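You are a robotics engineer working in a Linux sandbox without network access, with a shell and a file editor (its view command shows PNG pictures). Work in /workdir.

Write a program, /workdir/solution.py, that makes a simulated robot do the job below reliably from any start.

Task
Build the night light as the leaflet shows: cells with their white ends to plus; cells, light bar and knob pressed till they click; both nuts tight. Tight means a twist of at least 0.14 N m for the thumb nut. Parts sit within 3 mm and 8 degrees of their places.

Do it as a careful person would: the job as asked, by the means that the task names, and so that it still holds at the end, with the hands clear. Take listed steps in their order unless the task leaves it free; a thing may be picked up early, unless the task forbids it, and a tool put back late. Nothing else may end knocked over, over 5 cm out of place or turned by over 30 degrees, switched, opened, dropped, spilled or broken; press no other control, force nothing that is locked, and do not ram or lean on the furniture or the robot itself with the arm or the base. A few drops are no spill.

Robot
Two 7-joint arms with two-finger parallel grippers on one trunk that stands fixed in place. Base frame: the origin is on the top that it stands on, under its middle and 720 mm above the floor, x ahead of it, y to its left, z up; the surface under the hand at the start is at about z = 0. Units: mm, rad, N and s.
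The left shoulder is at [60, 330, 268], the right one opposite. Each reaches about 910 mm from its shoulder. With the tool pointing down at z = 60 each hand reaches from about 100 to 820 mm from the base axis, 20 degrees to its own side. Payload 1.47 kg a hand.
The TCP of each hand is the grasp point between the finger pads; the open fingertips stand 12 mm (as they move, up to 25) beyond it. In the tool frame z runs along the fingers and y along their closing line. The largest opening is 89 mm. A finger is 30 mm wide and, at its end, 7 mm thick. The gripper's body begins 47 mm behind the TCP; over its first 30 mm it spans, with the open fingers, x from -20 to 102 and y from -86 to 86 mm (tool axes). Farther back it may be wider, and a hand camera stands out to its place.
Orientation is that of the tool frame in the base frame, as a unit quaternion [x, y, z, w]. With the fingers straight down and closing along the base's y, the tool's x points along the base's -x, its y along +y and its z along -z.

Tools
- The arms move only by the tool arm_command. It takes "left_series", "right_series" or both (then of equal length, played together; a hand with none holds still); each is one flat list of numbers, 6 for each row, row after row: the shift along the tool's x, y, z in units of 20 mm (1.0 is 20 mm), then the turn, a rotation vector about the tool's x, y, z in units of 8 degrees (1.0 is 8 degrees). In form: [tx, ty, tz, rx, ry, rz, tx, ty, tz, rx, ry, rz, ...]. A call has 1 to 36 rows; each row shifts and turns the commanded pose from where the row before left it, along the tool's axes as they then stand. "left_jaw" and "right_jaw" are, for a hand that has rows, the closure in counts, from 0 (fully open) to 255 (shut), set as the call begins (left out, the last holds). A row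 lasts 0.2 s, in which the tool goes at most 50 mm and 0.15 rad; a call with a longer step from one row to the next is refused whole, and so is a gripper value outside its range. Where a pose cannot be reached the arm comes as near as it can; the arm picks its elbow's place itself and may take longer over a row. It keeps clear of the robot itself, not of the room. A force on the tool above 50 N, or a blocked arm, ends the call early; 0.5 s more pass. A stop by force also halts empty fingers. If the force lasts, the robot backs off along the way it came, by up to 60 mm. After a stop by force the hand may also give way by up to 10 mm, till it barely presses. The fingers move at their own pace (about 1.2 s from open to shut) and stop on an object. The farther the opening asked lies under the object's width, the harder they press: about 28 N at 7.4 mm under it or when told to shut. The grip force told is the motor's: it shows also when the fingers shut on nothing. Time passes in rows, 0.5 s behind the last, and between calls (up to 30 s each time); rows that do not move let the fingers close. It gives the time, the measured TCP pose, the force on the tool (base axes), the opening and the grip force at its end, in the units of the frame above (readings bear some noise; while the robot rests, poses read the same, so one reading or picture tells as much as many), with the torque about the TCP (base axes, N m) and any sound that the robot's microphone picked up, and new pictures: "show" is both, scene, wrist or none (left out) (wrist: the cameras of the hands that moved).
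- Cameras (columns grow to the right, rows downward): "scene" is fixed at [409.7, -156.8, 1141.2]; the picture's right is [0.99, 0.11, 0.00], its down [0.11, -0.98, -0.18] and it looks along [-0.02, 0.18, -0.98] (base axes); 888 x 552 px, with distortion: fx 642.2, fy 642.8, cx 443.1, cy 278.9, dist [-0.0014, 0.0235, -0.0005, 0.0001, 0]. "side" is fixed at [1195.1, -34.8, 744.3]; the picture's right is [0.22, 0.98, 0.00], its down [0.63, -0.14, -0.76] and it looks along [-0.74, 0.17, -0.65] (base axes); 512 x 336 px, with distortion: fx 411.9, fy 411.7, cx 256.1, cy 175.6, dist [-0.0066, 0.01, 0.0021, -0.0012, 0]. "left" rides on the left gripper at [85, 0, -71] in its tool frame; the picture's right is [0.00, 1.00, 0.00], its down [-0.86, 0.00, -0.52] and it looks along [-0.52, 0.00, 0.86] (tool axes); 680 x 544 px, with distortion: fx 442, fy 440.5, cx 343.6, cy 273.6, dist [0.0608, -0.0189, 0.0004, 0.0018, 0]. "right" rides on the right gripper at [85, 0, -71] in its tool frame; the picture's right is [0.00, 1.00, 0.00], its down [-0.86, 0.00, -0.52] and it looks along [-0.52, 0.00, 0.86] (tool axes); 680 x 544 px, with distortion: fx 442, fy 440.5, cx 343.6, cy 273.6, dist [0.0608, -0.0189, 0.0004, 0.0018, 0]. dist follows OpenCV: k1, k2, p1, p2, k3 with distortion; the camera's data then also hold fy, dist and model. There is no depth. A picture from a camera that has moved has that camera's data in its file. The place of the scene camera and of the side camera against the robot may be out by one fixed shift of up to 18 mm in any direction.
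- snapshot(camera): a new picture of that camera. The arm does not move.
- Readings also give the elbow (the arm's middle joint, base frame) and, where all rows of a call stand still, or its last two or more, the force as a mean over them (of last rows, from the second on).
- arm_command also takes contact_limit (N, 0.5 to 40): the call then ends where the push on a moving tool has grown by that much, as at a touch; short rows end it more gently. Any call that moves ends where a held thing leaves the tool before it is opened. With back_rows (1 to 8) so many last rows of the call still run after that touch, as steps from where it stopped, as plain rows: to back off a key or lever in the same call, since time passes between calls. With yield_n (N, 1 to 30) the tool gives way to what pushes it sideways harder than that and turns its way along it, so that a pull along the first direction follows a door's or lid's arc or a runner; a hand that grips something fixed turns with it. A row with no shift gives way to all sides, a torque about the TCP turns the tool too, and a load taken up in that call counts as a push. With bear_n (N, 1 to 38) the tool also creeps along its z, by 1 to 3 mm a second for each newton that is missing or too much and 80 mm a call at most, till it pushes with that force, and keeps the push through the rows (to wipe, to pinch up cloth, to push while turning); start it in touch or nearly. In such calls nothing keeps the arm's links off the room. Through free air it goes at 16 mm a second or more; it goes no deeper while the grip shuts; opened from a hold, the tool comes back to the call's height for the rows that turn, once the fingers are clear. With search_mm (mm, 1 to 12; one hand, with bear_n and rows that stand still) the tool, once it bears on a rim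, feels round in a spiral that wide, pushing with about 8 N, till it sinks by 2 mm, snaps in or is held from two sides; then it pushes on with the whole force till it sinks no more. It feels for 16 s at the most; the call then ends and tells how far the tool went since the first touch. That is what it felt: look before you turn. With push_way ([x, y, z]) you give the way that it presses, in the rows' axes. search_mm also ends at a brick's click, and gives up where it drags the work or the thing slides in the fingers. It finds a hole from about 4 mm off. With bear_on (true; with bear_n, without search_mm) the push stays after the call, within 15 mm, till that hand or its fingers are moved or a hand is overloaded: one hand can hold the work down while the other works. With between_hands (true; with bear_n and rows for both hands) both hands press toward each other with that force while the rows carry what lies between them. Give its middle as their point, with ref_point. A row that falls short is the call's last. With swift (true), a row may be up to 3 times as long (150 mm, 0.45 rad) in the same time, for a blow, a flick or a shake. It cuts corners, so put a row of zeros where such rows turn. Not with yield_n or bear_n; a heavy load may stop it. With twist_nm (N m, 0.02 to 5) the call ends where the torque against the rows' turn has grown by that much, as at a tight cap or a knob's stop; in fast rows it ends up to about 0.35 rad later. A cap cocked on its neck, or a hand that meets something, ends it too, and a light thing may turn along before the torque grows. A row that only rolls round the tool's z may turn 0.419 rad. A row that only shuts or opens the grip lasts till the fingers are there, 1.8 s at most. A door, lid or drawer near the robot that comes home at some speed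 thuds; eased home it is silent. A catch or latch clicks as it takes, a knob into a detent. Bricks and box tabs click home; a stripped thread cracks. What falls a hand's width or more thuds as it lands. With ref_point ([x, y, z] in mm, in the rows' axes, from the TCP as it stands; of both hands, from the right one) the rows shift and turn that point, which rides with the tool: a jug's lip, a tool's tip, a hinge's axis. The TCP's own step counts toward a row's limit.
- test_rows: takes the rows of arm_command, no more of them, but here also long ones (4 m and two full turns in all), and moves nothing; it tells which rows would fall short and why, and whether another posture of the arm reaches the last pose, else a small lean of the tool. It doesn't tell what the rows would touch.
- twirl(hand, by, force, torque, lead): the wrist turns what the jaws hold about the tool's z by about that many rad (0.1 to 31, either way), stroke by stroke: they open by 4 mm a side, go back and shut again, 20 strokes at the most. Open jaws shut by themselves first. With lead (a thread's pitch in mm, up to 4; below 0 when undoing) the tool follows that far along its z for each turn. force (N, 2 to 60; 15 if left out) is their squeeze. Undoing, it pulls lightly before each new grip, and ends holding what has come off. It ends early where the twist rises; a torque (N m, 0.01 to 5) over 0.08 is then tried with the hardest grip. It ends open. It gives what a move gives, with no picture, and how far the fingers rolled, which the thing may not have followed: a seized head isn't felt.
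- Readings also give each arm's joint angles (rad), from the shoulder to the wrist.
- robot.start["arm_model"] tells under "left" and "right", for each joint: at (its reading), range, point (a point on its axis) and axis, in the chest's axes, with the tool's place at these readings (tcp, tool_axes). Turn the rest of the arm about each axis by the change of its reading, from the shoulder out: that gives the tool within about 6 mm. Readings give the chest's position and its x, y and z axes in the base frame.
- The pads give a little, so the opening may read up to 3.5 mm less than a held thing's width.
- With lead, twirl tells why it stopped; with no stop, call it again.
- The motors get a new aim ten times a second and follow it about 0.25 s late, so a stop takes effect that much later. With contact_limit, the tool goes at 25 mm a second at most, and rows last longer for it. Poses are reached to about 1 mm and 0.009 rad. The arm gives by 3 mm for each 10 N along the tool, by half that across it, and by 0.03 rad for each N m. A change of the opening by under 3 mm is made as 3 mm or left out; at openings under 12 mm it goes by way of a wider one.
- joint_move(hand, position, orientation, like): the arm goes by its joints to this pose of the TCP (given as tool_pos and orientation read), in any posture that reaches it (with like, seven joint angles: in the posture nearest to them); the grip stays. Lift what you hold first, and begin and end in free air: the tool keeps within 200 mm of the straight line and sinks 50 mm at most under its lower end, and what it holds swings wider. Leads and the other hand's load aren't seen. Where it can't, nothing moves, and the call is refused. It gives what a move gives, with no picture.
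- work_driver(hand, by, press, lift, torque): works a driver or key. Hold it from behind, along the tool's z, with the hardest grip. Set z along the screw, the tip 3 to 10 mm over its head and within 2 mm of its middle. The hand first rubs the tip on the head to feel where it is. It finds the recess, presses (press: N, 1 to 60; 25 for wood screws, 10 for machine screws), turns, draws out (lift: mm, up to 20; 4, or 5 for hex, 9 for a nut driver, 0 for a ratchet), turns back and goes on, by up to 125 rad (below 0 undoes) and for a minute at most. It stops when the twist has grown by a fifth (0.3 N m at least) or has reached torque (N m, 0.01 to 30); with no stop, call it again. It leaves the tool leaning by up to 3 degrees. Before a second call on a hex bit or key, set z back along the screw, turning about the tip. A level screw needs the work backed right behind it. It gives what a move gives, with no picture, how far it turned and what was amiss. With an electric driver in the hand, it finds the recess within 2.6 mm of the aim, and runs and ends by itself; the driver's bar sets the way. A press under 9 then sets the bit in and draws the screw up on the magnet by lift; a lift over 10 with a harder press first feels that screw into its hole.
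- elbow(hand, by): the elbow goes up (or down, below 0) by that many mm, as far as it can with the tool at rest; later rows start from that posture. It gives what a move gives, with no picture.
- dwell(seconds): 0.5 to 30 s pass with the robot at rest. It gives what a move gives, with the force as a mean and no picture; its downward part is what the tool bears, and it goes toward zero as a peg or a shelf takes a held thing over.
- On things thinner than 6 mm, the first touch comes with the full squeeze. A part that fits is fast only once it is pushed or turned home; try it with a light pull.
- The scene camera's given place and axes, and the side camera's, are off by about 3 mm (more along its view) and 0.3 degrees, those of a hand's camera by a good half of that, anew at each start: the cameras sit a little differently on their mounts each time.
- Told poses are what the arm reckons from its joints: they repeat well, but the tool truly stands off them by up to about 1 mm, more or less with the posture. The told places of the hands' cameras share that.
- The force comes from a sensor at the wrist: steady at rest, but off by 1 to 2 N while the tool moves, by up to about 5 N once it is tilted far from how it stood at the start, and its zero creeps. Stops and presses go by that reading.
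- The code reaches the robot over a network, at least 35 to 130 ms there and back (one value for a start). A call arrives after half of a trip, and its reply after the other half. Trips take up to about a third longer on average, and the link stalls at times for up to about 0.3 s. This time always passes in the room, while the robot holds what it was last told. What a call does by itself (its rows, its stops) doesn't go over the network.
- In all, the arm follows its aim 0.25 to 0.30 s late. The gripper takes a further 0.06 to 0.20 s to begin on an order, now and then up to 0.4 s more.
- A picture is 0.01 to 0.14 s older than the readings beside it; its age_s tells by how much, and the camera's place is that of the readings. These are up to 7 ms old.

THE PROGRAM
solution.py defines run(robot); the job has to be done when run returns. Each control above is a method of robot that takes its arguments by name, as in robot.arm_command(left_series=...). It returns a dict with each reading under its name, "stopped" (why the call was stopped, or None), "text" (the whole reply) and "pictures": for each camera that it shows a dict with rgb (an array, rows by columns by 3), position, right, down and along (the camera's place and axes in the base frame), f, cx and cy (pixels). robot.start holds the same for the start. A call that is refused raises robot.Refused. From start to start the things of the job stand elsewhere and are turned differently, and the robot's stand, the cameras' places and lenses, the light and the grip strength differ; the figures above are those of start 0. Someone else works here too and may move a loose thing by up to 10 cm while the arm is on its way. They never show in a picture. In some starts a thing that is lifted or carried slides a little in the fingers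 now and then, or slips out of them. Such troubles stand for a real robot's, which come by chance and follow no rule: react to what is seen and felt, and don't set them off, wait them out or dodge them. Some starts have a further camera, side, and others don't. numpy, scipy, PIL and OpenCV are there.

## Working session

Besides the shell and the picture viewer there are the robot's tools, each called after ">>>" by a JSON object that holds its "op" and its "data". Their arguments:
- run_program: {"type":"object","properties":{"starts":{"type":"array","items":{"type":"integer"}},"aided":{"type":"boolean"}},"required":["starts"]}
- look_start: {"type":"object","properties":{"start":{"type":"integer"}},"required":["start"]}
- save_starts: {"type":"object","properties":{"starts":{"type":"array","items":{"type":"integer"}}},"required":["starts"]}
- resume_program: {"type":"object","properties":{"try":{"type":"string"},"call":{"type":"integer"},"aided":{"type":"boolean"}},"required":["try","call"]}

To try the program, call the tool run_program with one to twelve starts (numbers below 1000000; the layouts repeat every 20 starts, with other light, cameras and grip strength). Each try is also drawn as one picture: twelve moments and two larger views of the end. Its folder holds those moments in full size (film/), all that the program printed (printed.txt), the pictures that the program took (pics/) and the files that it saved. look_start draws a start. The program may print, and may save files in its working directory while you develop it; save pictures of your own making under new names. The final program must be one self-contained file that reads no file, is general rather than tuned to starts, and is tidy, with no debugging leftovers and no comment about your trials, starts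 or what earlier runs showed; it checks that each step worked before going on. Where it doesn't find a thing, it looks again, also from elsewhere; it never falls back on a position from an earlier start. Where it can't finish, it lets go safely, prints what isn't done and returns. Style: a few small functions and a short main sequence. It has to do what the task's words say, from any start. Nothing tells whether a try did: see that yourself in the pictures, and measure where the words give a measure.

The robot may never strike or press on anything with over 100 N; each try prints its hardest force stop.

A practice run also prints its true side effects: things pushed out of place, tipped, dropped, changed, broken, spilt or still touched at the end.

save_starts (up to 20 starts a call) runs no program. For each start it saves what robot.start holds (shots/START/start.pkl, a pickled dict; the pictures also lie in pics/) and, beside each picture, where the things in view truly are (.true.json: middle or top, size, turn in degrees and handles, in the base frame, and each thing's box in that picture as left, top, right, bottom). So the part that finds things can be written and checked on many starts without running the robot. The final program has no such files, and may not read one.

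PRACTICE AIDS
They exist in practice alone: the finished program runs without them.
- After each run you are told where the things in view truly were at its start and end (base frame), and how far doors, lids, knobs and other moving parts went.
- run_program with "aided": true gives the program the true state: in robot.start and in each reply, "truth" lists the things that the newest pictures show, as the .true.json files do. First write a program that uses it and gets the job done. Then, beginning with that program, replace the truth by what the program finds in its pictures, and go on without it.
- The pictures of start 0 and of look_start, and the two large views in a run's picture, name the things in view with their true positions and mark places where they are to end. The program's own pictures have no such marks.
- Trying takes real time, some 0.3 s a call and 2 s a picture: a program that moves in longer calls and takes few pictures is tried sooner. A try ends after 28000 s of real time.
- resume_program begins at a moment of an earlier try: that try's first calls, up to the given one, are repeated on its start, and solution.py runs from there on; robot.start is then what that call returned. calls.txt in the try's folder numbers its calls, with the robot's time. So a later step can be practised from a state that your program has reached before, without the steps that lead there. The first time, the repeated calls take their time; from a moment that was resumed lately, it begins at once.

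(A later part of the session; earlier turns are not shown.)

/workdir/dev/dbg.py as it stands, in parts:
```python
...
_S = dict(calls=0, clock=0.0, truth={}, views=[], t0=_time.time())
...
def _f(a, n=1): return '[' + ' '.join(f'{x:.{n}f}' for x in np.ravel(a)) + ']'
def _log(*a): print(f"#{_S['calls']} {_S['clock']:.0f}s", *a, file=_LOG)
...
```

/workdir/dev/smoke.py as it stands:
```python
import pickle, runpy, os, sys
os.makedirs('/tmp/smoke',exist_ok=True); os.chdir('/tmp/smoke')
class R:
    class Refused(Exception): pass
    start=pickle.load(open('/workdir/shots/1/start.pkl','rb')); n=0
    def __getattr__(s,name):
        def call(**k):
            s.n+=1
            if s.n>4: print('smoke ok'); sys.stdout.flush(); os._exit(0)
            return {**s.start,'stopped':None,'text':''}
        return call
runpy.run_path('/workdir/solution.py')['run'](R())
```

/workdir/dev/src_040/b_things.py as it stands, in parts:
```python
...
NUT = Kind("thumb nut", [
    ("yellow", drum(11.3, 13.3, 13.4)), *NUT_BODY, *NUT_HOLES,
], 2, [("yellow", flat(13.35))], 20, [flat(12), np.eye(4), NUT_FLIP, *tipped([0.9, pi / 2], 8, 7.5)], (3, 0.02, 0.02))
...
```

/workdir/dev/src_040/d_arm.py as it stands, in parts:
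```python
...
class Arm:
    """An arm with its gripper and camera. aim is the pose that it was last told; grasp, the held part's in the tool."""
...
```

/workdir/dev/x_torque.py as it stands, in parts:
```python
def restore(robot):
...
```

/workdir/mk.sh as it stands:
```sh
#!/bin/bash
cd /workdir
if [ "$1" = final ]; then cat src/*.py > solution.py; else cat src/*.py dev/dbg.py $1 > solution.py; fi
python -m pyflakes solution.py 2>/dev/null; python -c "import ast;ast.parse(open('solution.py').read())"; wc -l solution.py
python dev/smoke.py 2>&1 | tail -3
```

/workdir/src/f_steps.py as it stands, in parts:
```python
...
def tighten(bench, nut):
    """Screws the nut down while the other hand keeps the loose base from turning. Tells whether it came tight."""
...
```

>>> {"op": "run_program", "data": {"starts": [113,114,115,116,117,118,119,101,105,107,110,102], "aided": true}}

```text
start 113: the program ran to its end; ended at 855 s after 493 calls; force stops 1, the hardest at 50 N; side effects: none; picture: runs/045_start113/film.png
truly, at the start (base frame, mm): slotted cover middle [343.0, 81.0, 29.0], turned 45.0 degrees; forest panel middle [626.0, 88.0, 38.0], turned 45.0 degrees; mountain panel middle [566.0, 148.0, 52.0], turned 45.0 degrees; sun panel middle [505.0, 210.0, 68.0], turned 45.0 degrees; battery cell middle [161.0, -218.0, 7.0], turned 79.0 degrees; battery cell middle [317.0, -152.0, 17.0], turned 2.0 degrees; light bar middle [506.0, -129.0, 12.0], turned 85.0 degrees; thumb nut middle [209.0, -131.0, 29.0], turned 45.0 degrees; thumb nut middle [255.0, -85.0, 29.0], turned 45.0 degrees; dimmer knob middle [313.0, -288.0, 18.0], turned -42.0 degrees; night light leaflet middle [218.0, 236.0, 133.0], turned 51.0 degrees; night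 light kit board middle [417.0, 7.0, 14.0], turned 45.0 degrees; night light base middle [438.0, -14.0, 39.0], turned 45.0 degrees
truly, at the end (base frame, mm): slotted cover middle [426.0, 1.0, 39.0], turned 44.0 degrees; forest panel middle [626.0, 88.0, 38.0], turned 45.0 degrees; mountain panel middle [566.0, 149.0, 52.0], turned 45.0 degrees; sun panel middle [506.0, 209.0, 68.0], turned 45.0 degrees; battery cell middle [161.0, -218.0, 7.0], turned 79.0 degrees; battery cell middle [317.0, -152.0, 17.0], turned 2.0 degrees; light bar middle [506.0, -130.0, 12.0], turned 85.0 degrees; thumb nut middle [487.0, 58.0, 65.0], turned 31.0 degrees; thumb nut middle [364.0, -57.0, 65.0], turned 19.0 degrees; dimmer knob middle [313.0, -288.0, 18.0], turned -42.0 degrees; night light leaflet middle [218.0, 236.0, 133.0], turned 51.0 degrees

start 114: the program ran to its end; ended at 865 s after 514 calls; force stops 0; side effects: none; picture: runs/045_start114/film.png
truly, at the start (base frame, mm): slotted cover middle [331.0, 57.0, 29.0], turned 63.0 degrees; forest panel middle [626.0, 88.0, 38.0], turned 45.0 degrees; mountain panel middle [566.0, 148.0, 52.0], turned 45.0 degrees; sun panel middle [505.0, 210.0, 68.0], turned 45.0 degrees; battery cell middle [183.0, -212.0, 12.0], turned 25.0 degrees; battery cell middle [148.0, -199.0, 7.0], turned -4.0 degrees; light bar middle [396.0, -183.0, 17.0], turned -63.0 degrees; thumb nut middle [209.0, -131.0, 29.0], turned 45.0 degrees; thumb nut middle [255.0, -85.0, 29.0], turned 45.0 degrees; dimmer knob middle [101.0, -63.0, 11.0], turned -136.0 degrees; night light leaflet middle [294.0, 316.0, 133.0], turned 51.0 degrees; night light kit board middle [417.0, 7.0, 14.0], turned 45.0 degrees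; night light base middle [438.0, -14.0, 39.0], turned 45.0 degrees
truly, at the end (base frame, mm): slotted cover middle [424.0, 0.0, 39.0], turned 45.0 degrees; forest panel middle [626.0, 88.0, 38.0], turned 45.0 degrees; mountain panel middle [566.0, 149.0, 52.0], turned 45.0 degrees; sun panel middle [506.0, 209.0, 68.0], turned 45.0 degrees; battery cell middle [181.0, -213.0, 12.0], turned 24.0 degrees; battery cell middle [148.0, -199.0, 7.0], turned -4.0 degrees; light bar middle [397.0, -184.0, 17.0], turned -45.0 degrees; thumb nut middle [364.0, -59.0, 65.0], turned 41.0 degrees; thumb nut middle [485.0, 58.0, 65.0], turned 23.0 degrees; dimmer knob middle [101.0, -63.0, 11.0], turned -136.0 degrees; night light leaflet middle [294.0, 316.0, 133.0], turned 51.0 degrees

start 115: the program ran to its end; ended at 843 s after 511 calls; force stops 0; side effects: none; picture: runs/045_start115/film.png
truly, at the start (base frame, mm): slotted cover middle [356.0, 98.0, 29.0], turned 75.0 degrees; forest panel middle [626.0, 88.0, 38.0], turned 45.0 degrees; mountain panel middle [566.0, 148.0, 52.0], turned 45.0 degrees; sun panel middle [505.0, 210.0, 68.0], turned 45.0 degrees; battery cell middle [200.0, -216.0, 14.0], turned -149.0 degrees; battery cell middle [441.0, -225.0, 12.0], turned -25.0 degrees; light bar middle [282.0, -294.0, 7.0], turned -44.0 degrees; thumb nut middle [209.0, -131.0, 29.0], turned 45.0 degrees; thumb nut middle [255.0, -85.0, 29.0], turned 45.0 degrees; dimmer knob middle [209.0, 38.0, 13.0], turned -39.0 degrees; night light leaflet middle [218.0, 235.0, 133.0], turned 46.0 degrees; night light base middle [438.0, -14.0, 39.0], turned 45.0 degrees; night light kit board middle [417.0, 7.0, 14.0], turned 45.0 degrees
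truly, at the end (base frame, mm): slotted cover middle [423.0, -1.0, 39.0], turned 45.0 degrees; forest panel middle [626.0, 88.0, 38.0], turned 45.0 degrees; mountain panel middle [566.0, 148.0, 52.0], turned 45.0 degrees; sun panel middle [506.0, 209.0, 68.0], turned 45.0 degrees; battery cell middle [198.0, -218.0, 13.0], turned -151.0 degrees; battery cell middle [443.0, -226.0, 12.0], turned -24.0 degrees; light bar middle [282.0, -294.0, 7.0], turned -44.0 degrees; thumb nut middle [483.0, 57.0, 65.0], turned 27.0 degrees; thumb nut middle [363.0, -60.0, 65.0], turned 11.0 degrees; dimmer knob middle [208.0, 39.0, 13.0], turned -37.0 degrees; night light leaflet middle [218.0, 235.0, 133.0], turned 46.0 degrees

start 116: the program ran to its end; ended at 862 s after 521 calls; force stops 0; side effects: none; picture: runs/045_start116/film.png
truly, at the start (base frame, mm): slotted cover middle [325.0, 99.0, 29.0], turned -126.0 degrees; forest panel middle [661.0, 124.0, 38.0], turned 45.0 degrees; mountain panel middle [601.0, 184.0, 52.0], turned 45.0 degrees; sun panel middle [540.0, 245.0, 68.0], turned 45.0 degrees; battery cell middle [193.0, -170.0, 7.0], turned -106.0 degrees; battery cell middle [610.0, 95.0, 17.0], turned -48.0 degrees; light bar middle [342.0, -199.0, 20.0], turned -112.0 degrees; thumb nut middle [244.0, -95.0, 29.0], turned 45.0 degrees; thumb nut middle [290.0, -49.0, 29.0], turned 45.0 degrees; dimmer knob middle [276.0, -122.0, 18.0], turned 124.0 degrees; night light leaflet middle [279.0, 298.0, 133.0], turned 46.0 degrees; night light kit board middle [453.0, 42.0, 14.0], turned 45.0 degrees; night light base middle [474.0, 21.0, 39.0], turned 45.0 degrees
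truly, at the end (base frame, mm): slotted cover middle [460.0, 34.0, 39.0], turned -136.0 degrees; forest panel middle [661.0, 124.0, 38.0], turned 45.0 degrees; mountain panel middle [601.0, 184.0, 52.0], turned 45.0 degrees; sun panel middle [541.0, 244.0, 68.0], turned 45.0 degrees; battery cell middle [193.0, -170.0, 7.0], turned -106.0 degrees; battery cell middle [611.0, 95.0, 17.0], turned -48.0 degrees; light bar middle [342.0, -199.0, 20.0], turned -112.0 degrees; thumb nut middle [400.0, -25.0, 65.0], turned 37.0 degrees; thumb nut middle [520.0, 93.0, 65.0], turned 26.0 degrees; dimmer knob middle [276.0, -122.0, 18.0], turned 123.0 degrees; night light leaflet middle [279.0, 298.0, 133.0], turned 46.0 degrees

start 117: the program ran to its end; ended at 855 s after 516 calls; force stops 1, the hardest at 50 N; side effects: none; picture: runs/045_start117/film.png
truly, at the start (base frame, mm): slotted cover middle [337.0, 61.0, 29.0], turned -148.0 degrees; forest panel middle [626.0, 88.0, 38.0], turned 45.0 degrees; mountain panel middle [566.0, 148.0, 52.0], turned 45.0 degrees; sun panel middle [505.0, 210.0, 68.0], turned 45.0 degrees; battery cell middle [215.0, -311.0, 7.0], turned -3.0 degrees; battery cell middle [462.0, -157.0, 17.0], turned 135.0 degrees; light bar middle [417.0, -225.0, 12.0], turned 80.0 degrees; thumb nut middle [209.0, -131.0, 29.0], turned 45.0 degrees; thumb nut middle [255.0, -85.0, 29.0], turned 45.0 degrees; dimmer knob middle [277.0, -152.0, 18.0], turned 64.0 degrees; night light base middle [438.0, -14.0, 39.0], turned 45.0 degrees; night light kit board middle [417.0, 7.0, 14.0], turned 45.0 degrees; night light leaflet middle [272.0, 295.0, 133.0], turned 42.0 degrees
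truly, at the end (base frame, mm): slotted cover middle [426.0, 1.0, 39.0], turned -135.0 degrees; forest panel middle [626.0, 88.0, 38.0], turned 45.0 degrees; mountain panel middle [566.0, 149.0, 52.0], turned 45.0 degrees; sun panel middle [506.0, 209.0, 68.0], turned 45.0 degrees; battery cell middle [215.0, -311.0, 7.0], turned -3.0 degrees; battery cell middle [462.0, -157.0, 17.0], turned 135.0 degrees; light bar middle [417.0, -226.0, 12.0], turned 80.0 degrees; thumb nut middle [486.0, 59.0, 65.0], turned 32.0 degrees; thumb nut middle [366.0, -59.0, 65.0], turned 27.0 degrees; dimmer knob middle [277.0, -152.0, 18.0], turned 64.0 degrees; night light leaflet middle [272.0, 295.0, 133.0], turned 42.0 degrees

start 118: the program ran to its end; ended at 805 s after 468 calls; force stops 0; side effects: none; picture: runs/045_start118/film.png
truly, at the start (base frame, mm): slotted cover middle [385.0, 100.0, 29.0], turned 90.0 degrees; forest panel middle [580.0, 305.0, 38.0], turned 90.0 degrees; mountain panel middle [495.0, 305.0, 52.0], turned 90.0 degrees; sun panel middle [409.0, 305.0, 68.0], turned 90.0 degrees; battery cell middle [508.0, -222.0, 12.0], turned -92.0 degrees; battery cell middle [568.0, -135.0, 17.0], turned -137.0 degrees; light bar middle [669.0, 111.0, 12.0], turned 113.0 degrees; thumb nut middle [440.0, -145.0, 29.0], turned 90.0 degrees; thumb nut middle [440.0, -80.0, 29.0], turned 90.0 degrees; dimmer knob middle [663.0, -4.0, 8.0], turned 106.0 degrees; night light kit board middle [490.0, 100.0, 14.0], turned 90.0 degrees; night light base middle [520.0, 100.0, 39.0], turned 90.0 degrees; night light leaflet middle [166.0, 7.0, 133.0], turned 92.0 degrees
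truly, at the end (base frame, mm): slotted cover middle [502.0, 100.0, 39.0], turned 90.0 degrees; forest panel middle [580.0, 305.0, 38.0], turned 90.0 degrees; mountain panel middle [495.0, 305.0, 52.0], turned 90.0 degrees; sun panel middle [410.0, 305.0, 68.0], turned 90.0 degrees; battery cell middle [508.0, -224.0, 12.0], turned -92.0 degrees; battery cell middle [568.0, -135.0, 17.0], turned -137.0 degrees; light bar middle [669.0, 110.0, 12.0], turned 113.0 degrees; thumb nut middle [501.0, 16.0, 65.0], turned 76.0 degrees; thumb nut middle [503.0, 184.0, 65.0], turned 57.0 degrees; dimmer knob middle [663.0, -4.0, 8.0], turned 106.0 degrees
the cover is not where it was

start 119: the program ran to its end; ended at 778 s after 434 calls; force stops 0; side effects: none; picture: runs/045_start119/film.png
truly, at the start (base frame, mm): slotted cover middle [382.0, 75.0, 29.0], turned 67.0 degrees; forest panel middle [580.0, 305.0, 38.0], turned 90.0 degrees; mountain panel middle [495.0, 305.0, 52.0], turned 90.0 degrees; sun panel middle [408.0, 305.0, 68.0], turned 90.0 degrees; battery cell middle [536.0, -238.0, 7.0], turned -1.0 degrees; battery cell middle [356.0, -122.0, 17.0], turned 80.0 degrees; light bar middle [584.0, -152.0, 20.0], turned -25.0 degrees; thumb nut middle [440.0, -145.0, 29.0], turned 90.0 degrees; thumb nut middle [440.0, -80.0, 29.0], turned 90.0 degrees; dimmer knob middle [640.0, -56.0, 18.0], turned -38.0 degrees; night light leaflet middle [190.0, 43.0, 133.0], turned 86.0 degrees; night light base middle [520.0, 100.0, 39.0], turned 90.0 degrees; night light kit board middle [490.0, 100.0, 14.0], turned 90.0 degrees
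truly, at the end (base frame, mm): slotted cover middle [500.0, 100.0, 39.0], turned 89.0 degrees; forest panel middle [580.0, 305.0, 38.0], turned 90.0 degrees; mountain panel middle [495.0, 305.0, 52.0], turned 90.0 degrees; sun panel middle [410.0, 305.0, 68.0], turned 90.0 degrees; battery cell middle [536.0, -238.0, 7.0], turned -1.0 degrees; battery cell middle [356.0, -122.0, 17.0], turned 80.0 degrees; light bar middle [584.0, -153.0, 20.0], turned -26.0 degrees; thumb nut middle [499.0, 15.0, 65.0], turned 73.0 degrees; thumb nut middle [502.0, 183.0, 65.0], turned 63.0 degrees; dimmer knob middle [640.0, -56.0, 18.0], turned -38.0 degrees

start 101: the program ran to its end; ended at 809 s after 476 calls; force stops 0; side effects: none; picture: runs/045_start101/film.png
truly, at the start (base frame, mm): slotted cover middle [413.0, 87.0, 29.0], turned -100.0 degrees; forest panel middle [580.0, 305.0, 38.0], turned 90.0 degrees; mountain panel middle [495.0, 305.0, 52.0], turned 90.0 degrees; sun panel middle [408.0, 305.0, 68.0], turned 90.0 degrees; battery cell middle [477.0, -242.0, 7.0], turned 126.0 degrees; battery cell middle [529.0, -143.0, 17.0], turned 178.0 degrees; light bar middle [551.0, -51.0, 21.0], turned 162.0 degrees; thumb nut middle [440.0, -145.0, 29.0], turned 90.0 degrees; thumb nut middle [440.0, -80.0, 29.0], turned 90.0 degrees; dimmer knob middle [331.0, -103.0, 18.0], turned 8.0 degrees; night light leaflet middle [172.0, -12.0, 133.0], turned 94.0 degrees; night light kit board middle [490.0, 100.0, 14.0], turned 90.0 degrees; night light base middle [520.0, 100.0, 39.0], turned 90.0 degrees
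truly, at the end (base frame, mm): slotted cover middle [501.0, 101.0, 39.0], turned -91.0 degrees; forest panel middle [580.0, 305.0, 38.0], turned 90.0 degrees; mountain panel middle [495.0, 305.0, 52.0], turned 90.0 degrees; sun panel middle [410.0, 305.0, 68.0], turned 90.0 degrees; battery cell middle [477.0, -242.0, 7.0], turned 126.0 degrees; battery cell middle [529.0, -143.0, 17.0], turned 178.0 degrees; light bar middle [551.0, -51.0, 21.0], turned 162.0 degrees; thumb nut middle [503.0, 185.0, 65.0], turned 68.0 degrees; thumb nut middle [498.0, 17.0, 65.0], turned 73.0 degrees; dimmer knob middle [331.0, -103.0, 18.0], turned 8.0 degrees

start 105: the program ran to its end; ended at 805 s after 451 calls; force stops 0; side effects: none; picture: runs/045_start105/film.png
truly, at the start (base frame, mm): slotted cover middle [367.0, 35.0, 29.0], turned 106.0 degrees; forest panel middle [580.0, 205.0, 38.0], turned 90.0 degrees; mountain panel middle [495.0, 205.0, 52.0], turned 90.0 degrees; sun panel middle [410.0, 205.0, 68.0], turned 90.0 degrees; battery cell middle [527.0, -338.0, 7.0], turned -25.0 degrees; battery cell middle [380.0, -164.0, 17.0], turned -35.0 degrees; light bar middle [535.0, -162.0, 19.0], turned -169.0 degrees; thumb nut middle [440.0, -245.0, 29.0], turned 90.0 degrees; thumb nut middle [440.0, -180.0, 29.0], turned 90.0 degrees; dimmer knob middle [663.0, -213.0, 11.0], turned -98.0 degrees; night light base middle [520.0, 0.0, 39.0], turned 90.0 degrees; night light kit board middle [490.0, 0.0, 14.0], turned 90.0 degrees; night light leaflet middle [181.0, -31.0, 133.0], turned 94.0 degrees
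truly, at the end (base frame, mm): slotted cover middle [500.0, 0.0, 39.0], turned 89.0 degrees; forest panel middle [580.0, 205.0, 38.0], turned 90.0 degrees; mountain panel middle [495.0, 205.0, 52.0], turned 90.0 degrees; sun panel middle [410.0, 205.0, 68.0], turned 90.0 degrees; battery cell middle [527.0, -338.0, 7.0], turned -25.0 degrees; battery cell middle [380.0, -164.0, 17.0], turned -35.0 degrees; light bar middle [535.0, -161.0, 19.0], turned -167.0 degrees; thumb nut middle [501.0, 84.0, 65.0], turned 61.0 degrees; thumb nut middle [499.0, -84.0, 65.0], turned 37.0 degrees; dimmer knob middle [663.0, -213.0, 11.0], turned -98.0 degrees

start 107: the program ran to its end; ended at 1228 s after 721 calls; force stops 0; side effects: none; picture: runs/045_start107/film.png
truly, at the start (base frame, mm): slotted cover middle [374.0, -31.0, 29.0], turned 68.0 degrees; forest panel middle [580.0, 205.0, 38.0], turned 90.0 degrees; mountain panel middle [495.0, 205.0, 52.0], turned 90.0 degrees; sun panel middle [408.0, 205.0, 68.0], turned 90.0 degrees; battery cell middle [468.0, -343.0, 7.0], turned -154.0 degrees; battery cell middle [365.0, -216.0, 17.0], turned -77.0 degrees; light bar middle [613.0, -155.0, 18.0], turned -86.0 degrees; thumb nut middle [440.0, -245.0, 29.0], turned 90.0 degrees; thumb nut middle [440.0, -180.0, 29.0], turned 90.0 degrees; dimmer knob middle [553.0, -208.0, 18.0], turned -80.0 degrees; night light base middle [520.0, 0.0, 39.0], turned 90.0 degrees; night light kit board middle [490.0, 0.0, 14.0], turned 90.0 degrees; night light leaflet middle [176.0, -37.0, 133.0], turned 89.0 degrees
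truly, at the end (base frame, mm): slotted cover middle [468.0, -27.0, 39.0], turned 91.0 degrees; forest panel middle [580.0, 205.0, 38.0], turned 90.0 degrees; mountain panel middle [495.0, 205.0, 52.0], turned 90.0 degrees; sun panel middle [410.0, 205.0, 68.0], turned 90.0 degrees; battery cell middle [468.0, -343.0, 7.0], turned -154.0 degrees; battery cell middle [365.0, -216.0, 17.0], turned -77.0 degrees; light bar middle [618.0, -154.0, 17.0], turned -86.0 degrees; thumb nut middle [468.0, -110.0, 65.0], turned 73.0 degrees; thumb nut middle [468.0, 58.0, 65.0], turned 57.0 degrees; dimmer knob middle [553.0, -208.0, 18.0], turned -80.0 degrees
the cover does not go in

start 110: the program ran to its end; ended at 918 s after 520 calls; force stops 0; side effects: none; picture: runs/045_start110/film.png
truly, at the start (base frame, mm): slotted cover middle [540.0, -64.0, 29.0], turned -126.0 degrees; forest panel middle [661.0, 124.0, 38.0], turned 45.0 degrees; mountain panel middle [601.0, 184.0, 52.0], turned 45.0 degrees; sun panel middle [540.0, 245.0, 68.0], turned 45.0 degrees; battery cell middle [256.0, -174.0, 17.0], turned 23.0 degrees; battery cell middle [323.0, 188.0, 7.0], turned 70.0 degrees; light bar middle [442.0, -169.0, 17.0], turned 145.0 degrees; thumb nut middle [244.0, -95.0, 29.0], turned 45.0 degrees; thumb nut middle [290.0, -49.0, 29.0], turned 45.0 degrees; dimmer knob middle [375.0, 34.0, 18.0], turned -96.0 degrees; night light base middle [474.0, 21.0, 39.0], turned 45.0 degrees
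truly, at the end (base frame, mm): slotted cover middle [460.0, 36.0, 39.0], turned -135.0 degrees; forest panel middle [661.0, 124.0, 38.0], turned 45.0 degrees; mountain panel middle [601.0, 184.0, 52.0], turned 45.0 degrees; sun panel middle [541.0, 244.0, 68.0], turned 45.0 degrees; battery cell middle [256.0, -174.0, 17.0], turned 23.0 degrees; battery cell middle [323.0, 188.0, 7.0], turned 70.0 degrees; light bar middle [444.0, -171.0, 16.0], turned 145.0 degrees; thumb nut middle [400.0, -22.0, 65.0], turned 35.0 degrees; thumb nut middle [520.0, 95.0, 65.0], turned 11.0 degrees; dimmer knob middle [375.0, 34.0, 18.0], turned -96.0 degrees; night light leaflet middle [213.0, 234.0, 133.0], turned 47.0 degrees

start 102: the program ran to its end; ended at 854 s after 505 calls; force stops 0; side effects: none; picture: runs/045_start102/film.png
truly, at the start (base frame, mm): slotted cover middle [359.0, 115.0, 29.0], turned -123.0 degrees; forest panel middle [626.0, 88.0, 38.0], turned 45.0 degrees; mountain panel middle [566.0, 148.0, 52.0], turned 45.0 degrees; sun panel middle [505.0, 210.0, 68.0], turned 45.0 degrees; battery cell middle [194.0, -252.0, 7.0], turned -152.0 degrees; battery cell middle [83.0, -167.0, 7.0], turned 137.0 degrees; light bar middle [329.0, -254.0, 20.0], turned -11.0 degrees; thumb nut middle [209.0, -131.0, 29.0], turned 45.0 degrees; thumb nut middle [255.0, -85.0, 29.0], turned 45.0 degrees; dimmer knob middle [425.0, -226.0, 12.0], turned -166.0 degrees; night light base middle [438.0, -14.0, 39.0], turned 45.0 degrees
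truly, at the end (base frame, mm): slotted cover middle [425.0, -1.0, 39.0], turned -137.0 degrees; forest panel middle [626.0, 88.0, 38.0], turned 45.0 degrees; mountain panel middle [566.0, 149.0, 52.0], turned 45.0 degrees; sun panel middle [506.0, 209.0, 68.0], turned 45.0 degrees; battery cell middle [194.0, -252.0, 7.0], turned -152.0 degrees; battery cell middle [83.0, -167.0, 7.0], turned 137.0 degrees; light bar middle [332.0, -260.0, 18.0], turned -7.0 degrees; thumb nut middle [364.0, -59.0, 65.0], turned 28.0 degrees; thumb nut middle [486.0, 56.0, 65.0], turned 29.0 degrees; dimmer knob middle [426.0, -227.0, 12.0], turned -167.0 degrees; night light leaflet middle [257.0, 278.0, 133.0], turned 44.0 degrees
```

```bash
cd /workdir && ./mk.sh final && for s in 113 114 115 116 117 118 119 101 105 107 110 102; do echo "== $s"; grep -h "WRING\|TRUE before\|TRUE after\|TROUBLE\|limit" runs/045_start$s/log.txt | cut -c1-170 | sed 's/toolyaw//' | tr '\n' ';' | cut -c1-900; echo; grep "TRUE check" runs/045_start$s/log.txt | awk '{printf "%s/%s ", $10, $12} END {print ""}'; done
```

```text
1746 solution.py
smoke ok
== 113
#99 204s     >> stops so far: 1, the hardest at 50 N | stopped in row 1 (left hand): the force on the tool passed its limit at 50 N (the readings are from after the stop);#244 435s TRUE before  0.5 gap 21.6 Mz -0.01 nut [66.0];#249 439s WRING 0.27 zero 0.03 grip 27.5 z 88.9;#250 440s TRUE after  -27.8 gap 21.2 Mz 0.34 nut [48.0];#403 719s TRUE before  59.9 gap 21.6 Mz 0.09 nut [66.0];#409 724s WRING 0.24 zero 0.01 grip 28.2 z 88.6;#410 724s TRUE after  25.8 gap 21.6 Mz 0.28 nut [32.0];

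0.03/[47.0] 0.19/[42.0] 0.22/[37.0] 0.13/[32.0] 0.21/[27.0] 0.27/[22.0] 0.25/[19.0] 0.01/[32.0] 0.26/[32.0] 0.2/[32.0] 0.16/[31.0] 0.02/[32.0] 0.07/[32.0] 0.21/[31.0] 
== 114
#246 425s TRUE before  0.1 gap 20.8 Mz -0.05 nut [73.0];#249 428s WRING 0.25 zero -0.02 grip 27.8 z 89.5;#250 429s TRUE after  -16.9 gap 21.3 Mz 0.23 nut [58.0];#420 718s TRUE before  -30.0 gap 22.1 Mz -0.08 nut [63.0];#429 726s WRING 0.23 zero 0.0 grip 28.2 z 89.4;#430 727s TRUE after  -81.1 gap 21.3 Mz 0.23 nut [29.0];

-0.01/[58.0] 0.12/[53.0] 0.09/[50.0] 0.05/[50.0] 0.07/[50.0] 0.14/[46.0] 0.14/[41.0] 0.0/[29.0] 0.32/[24.0] 0.2/[23.0] 0.2/[23.0] 0.16/[23.0] 0.02/[23.0] 0.07/[23.0] 
== 115
#238 409s TRUE before  0.3 gap 22.0 Mz 0.02 nut [55.0];#244 414s WRING 0.25 zero 0.0 grip 27.8 z 87.9;#245 415s TRUE after  -33.7 gap 21.2 Mz 0.29 nut [41.0];#414 704s TRUE before  60.7 gap 22.0 Mz 0.02 nut [72.0];#423 711s WRING 0.22 zero 0.0 grip 28.2 z 88.6;#424 712s TRUE after  9.1 gap 21.2 Mz 0.22 nut [46.0];

0.0/[41.0] 0.13/[36.0] 0.19/[31.0] 0.2/[26.0] 0.2/[21.0] 0.24/[16.0] 0.25/[11.0] 0.02/[46.0] 0.08/[46.0] 0.23/[45.0] 0.27/[41.0] 0.28/[37.0] 0.27/[32.0] 0.34/[27.0] 
== 116
#233 415s TRUE before  -0.1 gap 21.6 Mz 0.03 nut [78.0];#237 418s WRING 0.26 zero 0.0 grip 28.4 z 88.7;#238 419s TRUE after  -22.8 gap 22.1 Mz 0.26 nut [62.0];#424 722s TRUE before  89.8 gap 22.1 Mz 0.03 nut [66.0];#433 730s WRING 0.22 zero 0.0 grip 27.8 z 89.6;#434 731s TRUE after  38.5 gap 21.1 Mz 0.22 nut [40.0];

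0.02/[62.0] 0.15/[60.0] 0.17/[55.0] 0.15/[51.0] 0.22/[46.0] 0.23/[41.0] 0.24/[37.0] 0.01/[40.0] 0.11/[40.0] 0.02/[40.0] 0.23/[40.0] 0.25/[36.0] 0.3/[31.0] 0.29/[26.0] 
== 117
#93 192s     >> stops so far: 1, the hardest at 50 N | stopped in row 5 (left hand): the force on the tool passed its limit at 50 N (the readings are from after the stop);#98 197s TRUE before  -0.5 gap 22.0 Mz 0.0 nut [-57.0];#107 204s WRING 0.01 zero 0.01 grip 27.8 z 88.9;#108 205s TRUE after  -51.5 gap 22.0 Mz 0.02 nut [-108.0];#257 432s TRUE before  -0.0 gap 21.2 Mz -0.09 nut [67.0];#262 435s WRING 0.31 zero 0.0 grip 28.0 z 89.1;#263 436s TRUE after  -27.9 gap 21.2 Mz 0.31 nut [48.0];#418 709s TRUE before  60.1 gap 21.6 Mz 0.12 nut [69.0];#427 717s WRING 0.19 zero -0.01 grip 28.1 z 88.6;#428 718s TRUE after  8.9 gap 21.6 Mz 0.08 nut [36.0];

0.01/[49.0] 0.15/[44.0] 0.13/[39.0] 0.18/[34.0] 0.26/[29.0] 0.2/[26.0] 0.19/[26.0] 0.0/[36.0] 0.21/[36.0] 0.15/[36.0] 0.08/[36.0] -0.01/[36.0] 0.24/[36.0] 0.3/[32.0] 
== 118
#26 75s !!! TROUBLE the cover is not where it was ;#208 386s TRUE before  30.2 gap 22.1 Mz 0.07 nut [120.0];#214 391s WRING 0.24 zero 0.0 grip 28.1 z 89.6;#215 391s TRUE after  -3.9 gap 21.3 Mz 0.26 nut [107.0];#376 672s TRUE before  120.6 gap 21.6 Mz 0.11 nut [92.0];#385 679s WRING 0.23 zero 0.0 grip 27.6 z 89.4;#386 680s TRUE after  68.9 gap 20.8 Mz 0.11 nut [68.0];

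0.0/[107.0] 0.07/[102.0] 0.1/[97.0] 0.2/[92.0] 0.2/[87.0] 0.2/[81.0] 0.28/[76.0] -0.02/[68.0] 0.1/[68.0] 0.06/[68.0] 0.16/[68.0] 0.29/[66.0] 0.24/[62.0] 0.3/[57.0] 
== 119
#192 370s TRUE before  30.2 gap 20.7 Mz 0.08 nut [103.0];#194 372s WRING 0.27 zero 0.01 grip 27.7 z 87.9;#195 373s TRUE after  19.1 gap 21.1 Mz 0.29 nut [94.0];#350 647s TRUE before  119.7 gap 21.8 Mz -0.09 nut [110.0];#357 653s WRING 0.24 zero -0.01 grip 28.0 z 88.8;#358 654s TRUE after  80.0 gap 21.1 Mz 0.25 nut [82.0];

0.0/[93.0] 0.03/[94.0] 0.13/[91.0] 0.17/[86.0] 0.13/[82.0] 0.18/[77.0] 0.23/[72.0] 0.0/[82.0] 0.27/[81.0] 0.29/[77.0] 0.25/[72.0] 0.35/[68.0] 0.33/[64.0] 0.27/[63.0] 
== 101
#217 390s TRUE before  30.1 gap 21.6 Mz 0.05 nut [110.0];#224 396s WRING 0.29 zero 0.0 grip 28.0 z 88.6;#225 397s TRUE after  -9.2 gap 21.2 Mz 0.33 nut [102.0];#388 682s TRUE before  120.3 gap 22.0 Mz -0.07 nut [108.0];#396 689s WRING 0.26 zero -0.02 grip 27.8 z 88.3;#397 690s TRUE after  74.7 gap 21.2 Mz 0.32 nut [78.0];

0.01/[102.0] 0.1/[97.0] 0.12/[92.0] 0.14/[87.0] 0.22/[83.0] 0.26/[78.0] 0.27/[73.0] -0.01/[77.0] 0.09/[77.0] 0.29/[77.0] 0.31/[73.0] 0.3/[69.0] 0.25/[69.0] 0.19/[68.0] 
== 105
#196 378s TRUE before  30.1 gap 21.1 Mz 0.06 nut [68.0];#198 380s WRING 0.27 zero -0.02 grip 27.3 z 89.0;#199 380s TRUE after  18.9 gap 21.1 Mz 0.29 nut [59.0];#361 672s TRUE before  120.3 gap 21.4 Mz 0.04 nut [112.0];#369 679s WRING 0.24 zero 0.0 grip 28.3 z 88.7;#370 680s TRUE after  74.7 gap 21.1 Mz 0.26 nut [77.0];

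-0.01/[59.0] 0.06/[59.0] 0.14/[55.0] 0.14/[50.0] 0.15/[46.0] 0.2/[41.0] 0.22/[37.0] 0.01/[77.0] 0.1/[77.0] 0.28/[76.0] 0.31/[72.0] 0.31/[68.0] 0.34/[63.0] 0.26/[61.0] 
== 107
#249 430s !!! TROUBLE the cover does not go in ;#480 825s TRUE before  29.9 gap 21.6 Mz 0.0 nut [113.0];#487 831s WRING 0.26 zero 0.0 grip 27.9 z 88.5;#488 832s TRUE after  -9.8 gap 21.1 Mz 0.26 nut [101.0];#636 1100s TRUE before  120.3 gap 21.6 Mz -0.05 nut [90.0];#641 1105s WRING 0.24 zero -0.03 grip 27.8 z 89.0;#642 1105s TRUE after  91.9 gap 21.6 Mz 0.21 nut [65.0];

0.0/[101.0] 0.12/[96.0] 0.1/[91.0] 0.14/[87.0] 0.18/[82.0] 0.18/[77.0] 0.22/[73.0] -0.03/[65.0] 0.1/[65.0] 0.08/[64.0] -0.02/[65.0] 0.18/[64.0] 0.25/[62.0] 0.27/[57.0] 
== 110
#254 468s TRUE before  -149.7 gap 21.1 Mz 0.02 nut [62.0];#258 471s WRING 0.25 zero 0.01 grip 28.5 z 88.9;#259 472s TRUE after  -172.2 gap 21.1 Mz 0.28 nut [47.0];#422 769s TRUE before  90.2 gap 21.6 Mz -0.06 nut [61.0];#431 777s WRING 0.21 zero -0.02 grip 27.8 z 89.2;#432 778s TRUE after  38.4 gap 22.0 Mz 0.15 nut [22.0];

0.01/[47.0] 0.19/[43.0] 0.21/[38.0] 0.19/[35.0] 0.11/[35.0] 0.04/[35.0] 0.17/[35.0] -0.02/[22.0] 0.26/[17.0] 0.32/[12.0] 0.2/[11.0] 0.22/[10.0] 0.18/[10.0] 0.1/[10.0] 
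== 102
#255 434s TRUE before  -0.0 gap 21.3 Mz -0.04 nut [70.0];#261 439s WRING 0.24 zero 0.01 grip 28.4 z 89.1;#262 440s TRUE after  -34.1 gap 21.7 Mz 0.25 nut [49.0];#420 720s TRUE before  60.0 gap 21.7 Mz -0.02 nut [66.0];#426 725s WRING 0.25 zero -0.02 grip 28.3 z 89.0;#427 726s TRUE after  25.9 gap 21.7 Mz 0.27 nut [32.0];

0.01/[48.0] 0.16/[43.0] 0.16/[38.0] 0.18/[33.0] 0.25/[28.0] 0.18/[28.0] 0.15/[28.0] -0.02/[31.0] 0.24/[29.0] 0.18/[29.0] 0.17/[29.0] 0.08/[29.0] 0.02/[29.0] 0.14/[29.0] 
```

```bash
cd /workdir
grep -n -B14 -A8 "passed its limit" runs/045_start113/log.txt | cut -c1-200; echo; grep -n -B12 -A6 "passed its limit" runs/045_start117/log.txt | cut -c1-200
```

```text
81-#74 162s    go l [365 -58 138] q [0.9 0.2 -0.0 2.1 0.0 0.9 -0.1] links 45
82-#77 167s    go l [365 -59 138] q [0.9 0.2 -0.0 2.1 0.0 0.9 1.4] links 45
83-#78 168s   refit base n2 0.85 [437.9 -12.0 38.4] yaw 44.4 lean 0.0 | d [-0.1 1.0 -0.6] yaw 45 tilt 0
84-#78 168s   refit thumb nut n2 0.75 [365.6 -58.7 68.2] yaw 42.1 lean 0.2 | d [-0.4 0.3 -1.8] yaw 61 tilt 0
85-#78 168s seat? thumb nut 3.8 miss [0.1 -0.6 3.8]
86-#78 168s plan tighten holder left z [-0.21 -0.21 -0.96] x [0.68 0.67 -0.30] start yaw 0.00 stroke 1.8 links 120
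87-#80 173s    go l [487 61 103] q [0.4 0.3 0.0 2.0 0.3 1.0 1.0] links 45
88-#83 178s    reach err [-0.0 0.1 -0.8] l [477.7 52.2 59.3] gap 74.9 F [0.0 0.0 0.0] Mz -0.03
89-#87 186s    go r [366 -59 134] q [0.8 -0.1 -0.1 2.4 -0.0 0.8 0.7] links 45
90-#89 190s    reach err [0.2 0.3 0.4] r [365.8 -58.4 89.1] gap 32.4 F [0.0 0.0 0.0] Mz 0.01
91-#91 192s    push 6 r [365.8 -58.5 89.0] gap 21.6 F [-0.6 -0.1 5.1] Mz -0.01
92-#92 196s    roll 1.80 False yaw -1.80 j1 0.8 j7 2.52 links 45 r [366.3 -58.1 88.7] gap 21.6 F [2.4 0.5 3.5] Mz 0.02
93-#94 199s    roll -1.80 False yaw 0.00 j1 0.7 j7 0.73 links 45 r [364.6 -59.7 85.5] gap 32.4 F [0.1 0.2 0.0] Mz 0.01
94-#98 203s    reach err [0.4 0.3 -0.1] r [366.0 -58.4 88.6] gap 32.4 F [0.0 0.0 0.0] Mz 0.01
95:#99 204s     >> stops so far: 1, the hardest at 50 N | stopped in row 1 (left hand): the force on the tool passed its limit at 50 N (the readings are from after the stop); the commanded pose is now
96-#100 205s    push 6 r [365.6 -58.7 88.3] gap 20.9 F [0.5 1.0 3.6] Mz 0.01
97-#101 209s    roll 1.80 False yaw -1.80 j1 0.7 j7 2.52 links 45 r [365.9 -58.5 88.1] gap 20.9 F [1.0 0.7 3.3] Mz 0.03
98-#103 211s    roll -1.80 False yaw 0.00 j1 0.7 j7 0.73 links 45 r [365.2 -59.1 85.5] gap 32.0 F [0.1 0.4 0.3] Mz 0.01
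99-#104 212s    reach err [-0.3 -0.2 0.3] r [365.3 -58.9 89.0] gap 32.0 F [0.0 0.0 0.0] Mz 0.01
100-#106 215s    push 6 r [365.3 -58.8 89.0] gap 21.2 F [-0.5 0.2 5.4] Mz 0.03
101-#107 218s    roll 1.80 False yaw -1.80 j1 0.7 j7 2.52 links 45 r [366.0 -58.3 88.9] gap 21.2 F [-0.7 -0.2 5.3] Mz 0.03
102-#109 222s    roll -1.80 False yaw 0.00 j1 0.6 j7 0.72 links 45 r [364.7 -59.6 85.7] gap 32.0 F [-0.2 -0.1 0.4] Mz 0.01
103-#110 223s    reach err [0.2 0.3 0.6] r [365.8 -58.4 89.3] gap 32.0 F [0.0 0.0 0.0] Mz 0.01

82-#75 156s   refit thumb nut n2 0.72 [366.2 -59.4 68.5] yaw 41.5 lean 0.1 | d [0.2 -0.4 -1.5] yaw 63 tilt 0
83-#75 156s seat? thumb nut 4.0 miss [-0.2 -0.4 4.0]
84-#75 156s plan tighten holder left z [-0.21 -0.21 -0.96] x [0.68 0.67 -0.30] start yaw 0.00 stroke 1.8 links 116
85-#77 163s    go l [489 60 103] q [0.7 0.4 -0.3 2.0 0.5 1.0 0.9] links 45
86-#79 167s    reach err [-0.0 0.4 0.0] l [479.1 51.1 60.3] gap 75.6 F [0.0 0.0 0.0] Mz 0.03
87-#83 175s    go r [366 -59 134] q [0.8 -0.1 -0.1 2.4 -0.0 0.8 0.7] links 45
88-#84 178s    reach err [-0.4 0.1 0.2] r [365.8 -59.3 89.0] gap 32.0 F [0.0 0.0 0.0] Mz 0.01
89-#86 181s    push 6 r [365.9 -59.2 88.9] gap 21.6 F [-0.5 0.0 5.5] Mz -0.01
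90-#87 184s    roll 1.80 False yaw -1.79 j1 0.8 j7 2.51 links 45 r [366.0 -59.3 88.5] gap 21.6 F [-0.5 0.3 5.3] Mz 0.03
91-#89 187s    roll -1.80 False yaw 0.00 j1 0.7 j7 0.72 links 45 r [364.9 -60.2 85.3] gap 32.5 F [-0.3 0.1 0.0] Mz 0.0
92-#90 188s    reach err [-0.2 0.1 -0.3] r [366.0 -59.3 88.5] gap 32.5 F [0.0 0.0 0.0] Mz 0.01
93-#92 191s    push 6 r [366.1 -59.3 88.5] gap 20.8 F [-0.2 -0.1 5.6] Mz -0.01
94:#93 192s     >> stops so far: 1, the hardest at 50 N | stopped in row 5 (left hand): the force on the tool passed its limit at 50 N (the readings are from after the stop); the commanded pose is now
95-#93 192s    roll 1.80 True yaw -0.35 j1 0.7 j7 1.08 links 45 r [366.1 -59.3 88.1] gap 20.8 F [0.4 0.2 0.0] Mz 0.0
96-#95 194s    roll -0.35 False yaw -0.00 j1 0.7 j7 0.73 links 45 r [366.0 -59.1 88.0] gap 32.0 F [0.0 0.1 -0.2] Mz 0.0
97-#96 195s    reach err [0.0 0.3 0.3] r [366.2 -59.1 89.1] gap 32.0 F [0.0 0.0 0.0] Mz 0.01
98-#98 197s TRUE before toolyaw -0.5 gap 22.0 Mz 0.0 nut [-57.0]
99-#99 198s    roll 0.10 False yaw -0.10 j1 0.7 j7 0.81 links 45 r [366.2 -59.1 89.0] gap 22.0 F [-0.4 -0.3 0.1] Mz 0.01
100-#100 199s    roll 0.10 False yaw -0.20 j1 0.7 j7 0.92 links 45 r [366.2 -59.1 89.0] gap 22.0 F [0.3 -0.3 0.1] Mz 0.0
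```

```bash
cd /workdir && grep -v "   go" runs/045_start107/log.txt | sed -n '12,60p' | cut -c1-210; for s in 113 114 115 116 117 118 119 101 105 107 110 102; do echo -n "$s max|F| in strokes: "; grep "roll [12]\.\|push 6" runs/045_start$s/log.txt | sed 's/.*F \[\(.*\)\].*/\1/' | awk '{m=sqrt($1*$1+$2*$2); if(m>a)a=m; if($3>z)z=$3; if($3<w)w=$3} END {print a, z, w}'; done
```

```text
#15 27s search thumb nut 0.84 [440.8 -244.6 27.1] yaw 0.4 lean 0.1 | d [0.8 0.4 -1.9] yaw 90 tilt 0 (3 cpu)
#15 27s search cell 0.87 [365.5 -215.4 16.1] yaw -77.3 lean 2.7 | d [0.5 0.6 -0.9] yaw -77 tilt 126
#15 27s search cell 0.86 [467.4 -342.6 7.1] yaw -156.5 lean 7.2 | d [-0.6 0.4 0.1] yaw -154 tilt 0
#15 27s search knob 0.75 [554.6 -207.9 15.5] yaw -3.2 lean 17.6 | d [1.6 0.1 -2.5] yaw -80 tilt 0
#20 65s   refit board n2 0.72 [490.3 -0.7 12.4] yaw 89.9 lean 0.0 | d [0.3 -0.7 -1.6] yaw 90 tilt 0
#20 65s   refit light bar n2 0.59 [613.7 -154.9 19.0] yaw 93.4 lean 27.2 | d [0.7 0.1 1.0] yaw -86 tilt 28
#20 65s   refit base n2 0.77 [520.3 0.2 38.5] yaw 89.9 lean 0.0 | d [0.3 0.2 -0.5] yaw 90 tilt 0
#24 72s   refit board n2 0.71 [490.9 3.8 12.6] yaw 90.0 lean 0.0 | d [0.9 3.8 -1.4] yaw 90 tilt 0
#24 72s   refit cover n2 0.85 [374.3 -30.3 28.4] yaw 67.6 lean 0.3 | d [0.3 0.7 -0.6] yaw 68 tilt 0
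#24 72s seat? cover inf miss [-128.1 -30.5 -10.1]
#24 72s plan cover direct 0.4 left gap 72 grip [-0.0 -0.0 37.2] z [0.00 0.00 -1.00] tool z [-0.00 0.00 -1.00]
#24 72s plan cover passing inf 
#31 82s    reach err [-0.4 0.3 0.0] l [374.0 -30.1 72.6] gap 72.0 F [0.0 0.0 0.0] Mz -0.01
#32 86s    touch False l [374.1 -30.2 46.3] gap 72.0 F [0.1 0.0 0.2] Mz 0.0
#33 88s picked cover last look 0.94 [374.4 -30.4 28.4] yaw 67.6 lean 0.1 in tool [0.1 -0.0 17.2] gap 57.6 F [0.4 -0.2 0.0]
#38 94s   held 0.66 in tool [0.3 -0.0 17.1] turn [-0.0 0.2 -0.0] [457.6 -0.0 117.5] yaw 89.8 lean 0.1 | d [-0.4 -0.0 -0.5] yaw 90 tilt 0
#38 94s   refit base n1 0.72 [519.8 -0.2 39.0] yaw 90.0 lean 0.0 | d [-0.2 -0.2 0.0] yaw 90 tilt 0
#40 96s   held 0.78 in tool [0.3 -0.0 17.1] turn [-0.0 0.2 -0.0] [501.6 -0.5 102.4] yaw 90.1 lean 0.1 | d [-0.4 0.5 -0.6] yaw 90 tilt 0
#40 96s   refit base n2 0.72 [519.8 -0.2 39.0] yaw 90.0 lean 0.0 | d [-0.2 -0.2 0.0] yaw 90 tilt 0
#41 98s    reach err [-0.0 -0.2 -0.2] l [501.7 -0.2 110.0] gap 57.6 F [0.0 0.0 0.0] Mz -0.01
#42 100s     >> stopped in row 12 (left hand): the force on the tool changed by as much as was asked; the commanded pose now lies on the row's line, as far along as the tool got
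#42 100s    touch True l [501.6 -0.3 92.9] gap 57.6 F [0.1 0.1 -0.4] Mz -0.01
#43 102s    push 4 l [501.2 0.6 89.9] gap 57.6 F [0.1 -0.2 -0.3] Mz -0.01
#44 106s     >> stopped in row 20 (left hand): the force on the tool changed by as much as was asked; the commanded pose now lies on the row's line, as far along as the tool got
#44 106s    touch True l [501.1 0.5 55.8] gap 57.6 F [0.1 0.1 1.4] Mz -0.01
#46 110s released
#51 116s   refit board n2 0.73 [490.6 -0.3 12.2] yaw 90.0 lean 0.0 | d [0.6 -0.3 -1.8] yaw 90 tilt 0
#51 116s   refit base n2 0.70 [519.6 0.2 38.8] yaw 90.2 lean 0.0 | d [0.6 0.2 -0.2] yaw 90 tilt 0
#51 116s   refit cover n2 0.92 [501.3 0.2 38.2] yaw -89.8 lean 179.9 | d [0.3 0.2 -0.8] yaw 90 tilt 0
#51 116s seat? cover inf miss [-0.3 0.1 -0.6]
#51 116s plan cover direct inf 
#51 116s plan cover passing 3.8 left gap 72 grip [-55.0 -0.0 -1.2] z [0.00 -0.00 1.00] tool z [0.00 -0.00 -1.00]
#55 124s    reach err [0.2 -0.1 0.0] l [501.8 -53.9 84.6] gap 72.0 F [0.0 0.0 0.0] Mz -0.01
#56 127s    touch False l [501.9 -53.9 58.0] gap 72.0 F [0.2 0.0 0.1] Mz -0.01
#57 129s picked cover last look 0.87 [501.5 1.0 38.1] yaw -89.8 lean 179.8 in tool [-54.9 -0.0 20.1] gap 57.6 F [0.2 0.2 0.2]
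#71 152s    reach err [-0.0 0.4 -0.6] r [540.0 -123.0 273.2] gap 74.9 F [0.0 0.0 0.0] Mz 0.16
#72 155s    touch False r [540.4 -97.0 273.3] gap 74.9 F [0.1 0.1 -0.1] Mz 0.16
#73 157s picked cover last look 0.43 [540.3 -79.2 273.5] yaw 89.7 lean 89.6 in tool [-0.4 0.0 18.0] gap 57.6 F [-0.9 -0.6 0.5]
#75 160s released
#78 166s handed over
#82 171s   held 0.26 in tool [-0.4 0.0 18.0] turn [-0.0 0.0 0.0] [456.9 0.1 117.4] yaw 90.0 lean 0.2 | d [-0.1 0.1 0.4] yaw 90 tilt 179
#82 171s   refit base n1 0.73 [519.3 -0.3 39.0] yaw 90.2 lean 0.0 | d [0.3 -0.3 -0.0] yaw 90 tilt 0
#84 173s   held 0.34 in tool [-0.4 0.0 18.0] turn [-0.0 0.0 0.0] [501.6 -0.6 101.6] yaw 90.1 lean 0.1 | d [-0.4 0.4 -0.4] yaw 90 tilt 180
#84 173s   refit base n2 0.73 [519.3 -0.3 39.0] yaw 90.2 lean 0.0 | d [0.3 -0.3 -0.0] yaw 90 tilt 0
#86 175s    reach err [-0.2 -0.2 -0.1] r [501.2 -1.0 111.0] gap 57.6 F [0.0 0.0 0.0] Mz 0.0
#87 180s     >> stopped in row 20 (right hand): the force on the tool changed by as much as was asked; the commanded pose now lies on the row's line, as far along as the tool got
#87 180s    touch True r [501.1 -0.9 77.0] gap 57.6 F [-0.2 -0.1 0.2] Mz -0.02
#88 181s    push 4 r [500.8 -0.9 77.0] gap 57.6 F [-0.1 -0.2 3.2] Mz 0.05
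#89 182s     >> stopped in row 2 (right hand): the force on the tool changed by as much as was asked; the commanded pose now lies on the row's line, as far along as the tool got
113 max|F| in strokes: 2.45153 7.5 -0.2
114 max|F| in strokes: 3.74833 7.6 
115 max|F| in strokes: 3.73363 6.8 
116 max|F| in strokes: 3.20156 6.9 
117 max|F| in strokes: 3.33017 7.7 
118 max|F| in strokes: 2.96816 7.5 
119 max|F| in strokes: 2.19317 7.4 
101 max|F| in strokes: 3.25576 7.3 
105 max|F| in strokes: 3.17805 7.1 
107 max|F| in strokes: 3.86005 7.4 
110 max|F| in strokes: 3.28024 7.4 
102 max|F| in strokes: 4.02244 7.5 
```

```bash
cd /workdir && python dev/mkstate.py 045_start113 77 > dev/x_torque.py && cat >> dev/x_torque.py <<'E'

_send = Arm.send
def send(a, rows, gap=None, **k):
    r = _send(a, rows, gap, **k); p = a.reply
    _log(f"H {a.side[0]} n{len(rows)} gap {gap} L {_f(p['left_tool_pos'])} F {_f(p['left_ft_force'])} M {_f(p['left_moment'],2)} g {p['left_finger_gap']} q {_f(p['left_joint angles'],2)} RF {_f(p['right_ft_force'])}")
    if _S['calls'] > 45: raise SystemExit
    return r
Arm.send = send
_full = _run
def _run(robot):
    if 'truth' not in robot.start: return _full(robot)
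    b = restore(robot)
    nut = [t for t in b.built if t.kind is NUT][0]
    try: tighten(b, nut)
    except SystemExit: pass
E
./mk.sh dev/x_torque.py; grep -n "def settle" -A22 src/c_vision.py
```

```text
1859 solution.py
smoke ok
263:def settle(kind, guesses, views, others, reaches):
264-    """The best fit from these guesses, as a thing, and its support. The first guess is trusted a little more."""
265-    def tried(guess, play=kind.play, bonus=0.0, reaches=reaches):
266-        belief = stiffness((20, 20, play[0]), (*play[1:], 0.3), pose(turn=(0, 0, yaw_of(guess))))
267-        frame, support = fit(kind, guess, belief, views, others, reaches)
268-        thing, fallen = Thing(kind, frame), lean_of(frame) > 1
269-        support *= all(is_possible(thing, other) for other in others)
270-        support *= any(thing.room_to(other, 12) < 12 for other in others) and shows_hue(thing, views)
271-        support *= kind is not BAR or abs(frame[2, 2]) < 0.8 or shows_pegs(thing, views) == fallen
272-        return support + bonus - 0.04 * (kind in (COVER, BAR) and fallen), thing, support
273-
274-    trusted = [tried(guesses[0], bonus=0.03, reaches=some) for some in (reaches[-2:], reaches)]
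275-    best = max(*trusted, *map(tried, guesses[1:]), key=first)
276-    if kind in PARTS:
277-        best = max(best, tried(best[1].frame, LOOSELY, -0.05), key=first)
278-        for _ in range(2):
279-            best = max([best, *(tried(best[1].frame @ twin) for twin in LOOK_ALIKES.get(kind, ()))], key=first)
280-    return best[1:]
281-
282-
283-def floor_under(point, boards):
284-    return BOARD_TOP * any((abs(board.local(point)[:2]) < BOARD.half[:2] + 1).all() for board in boards)
285-
```

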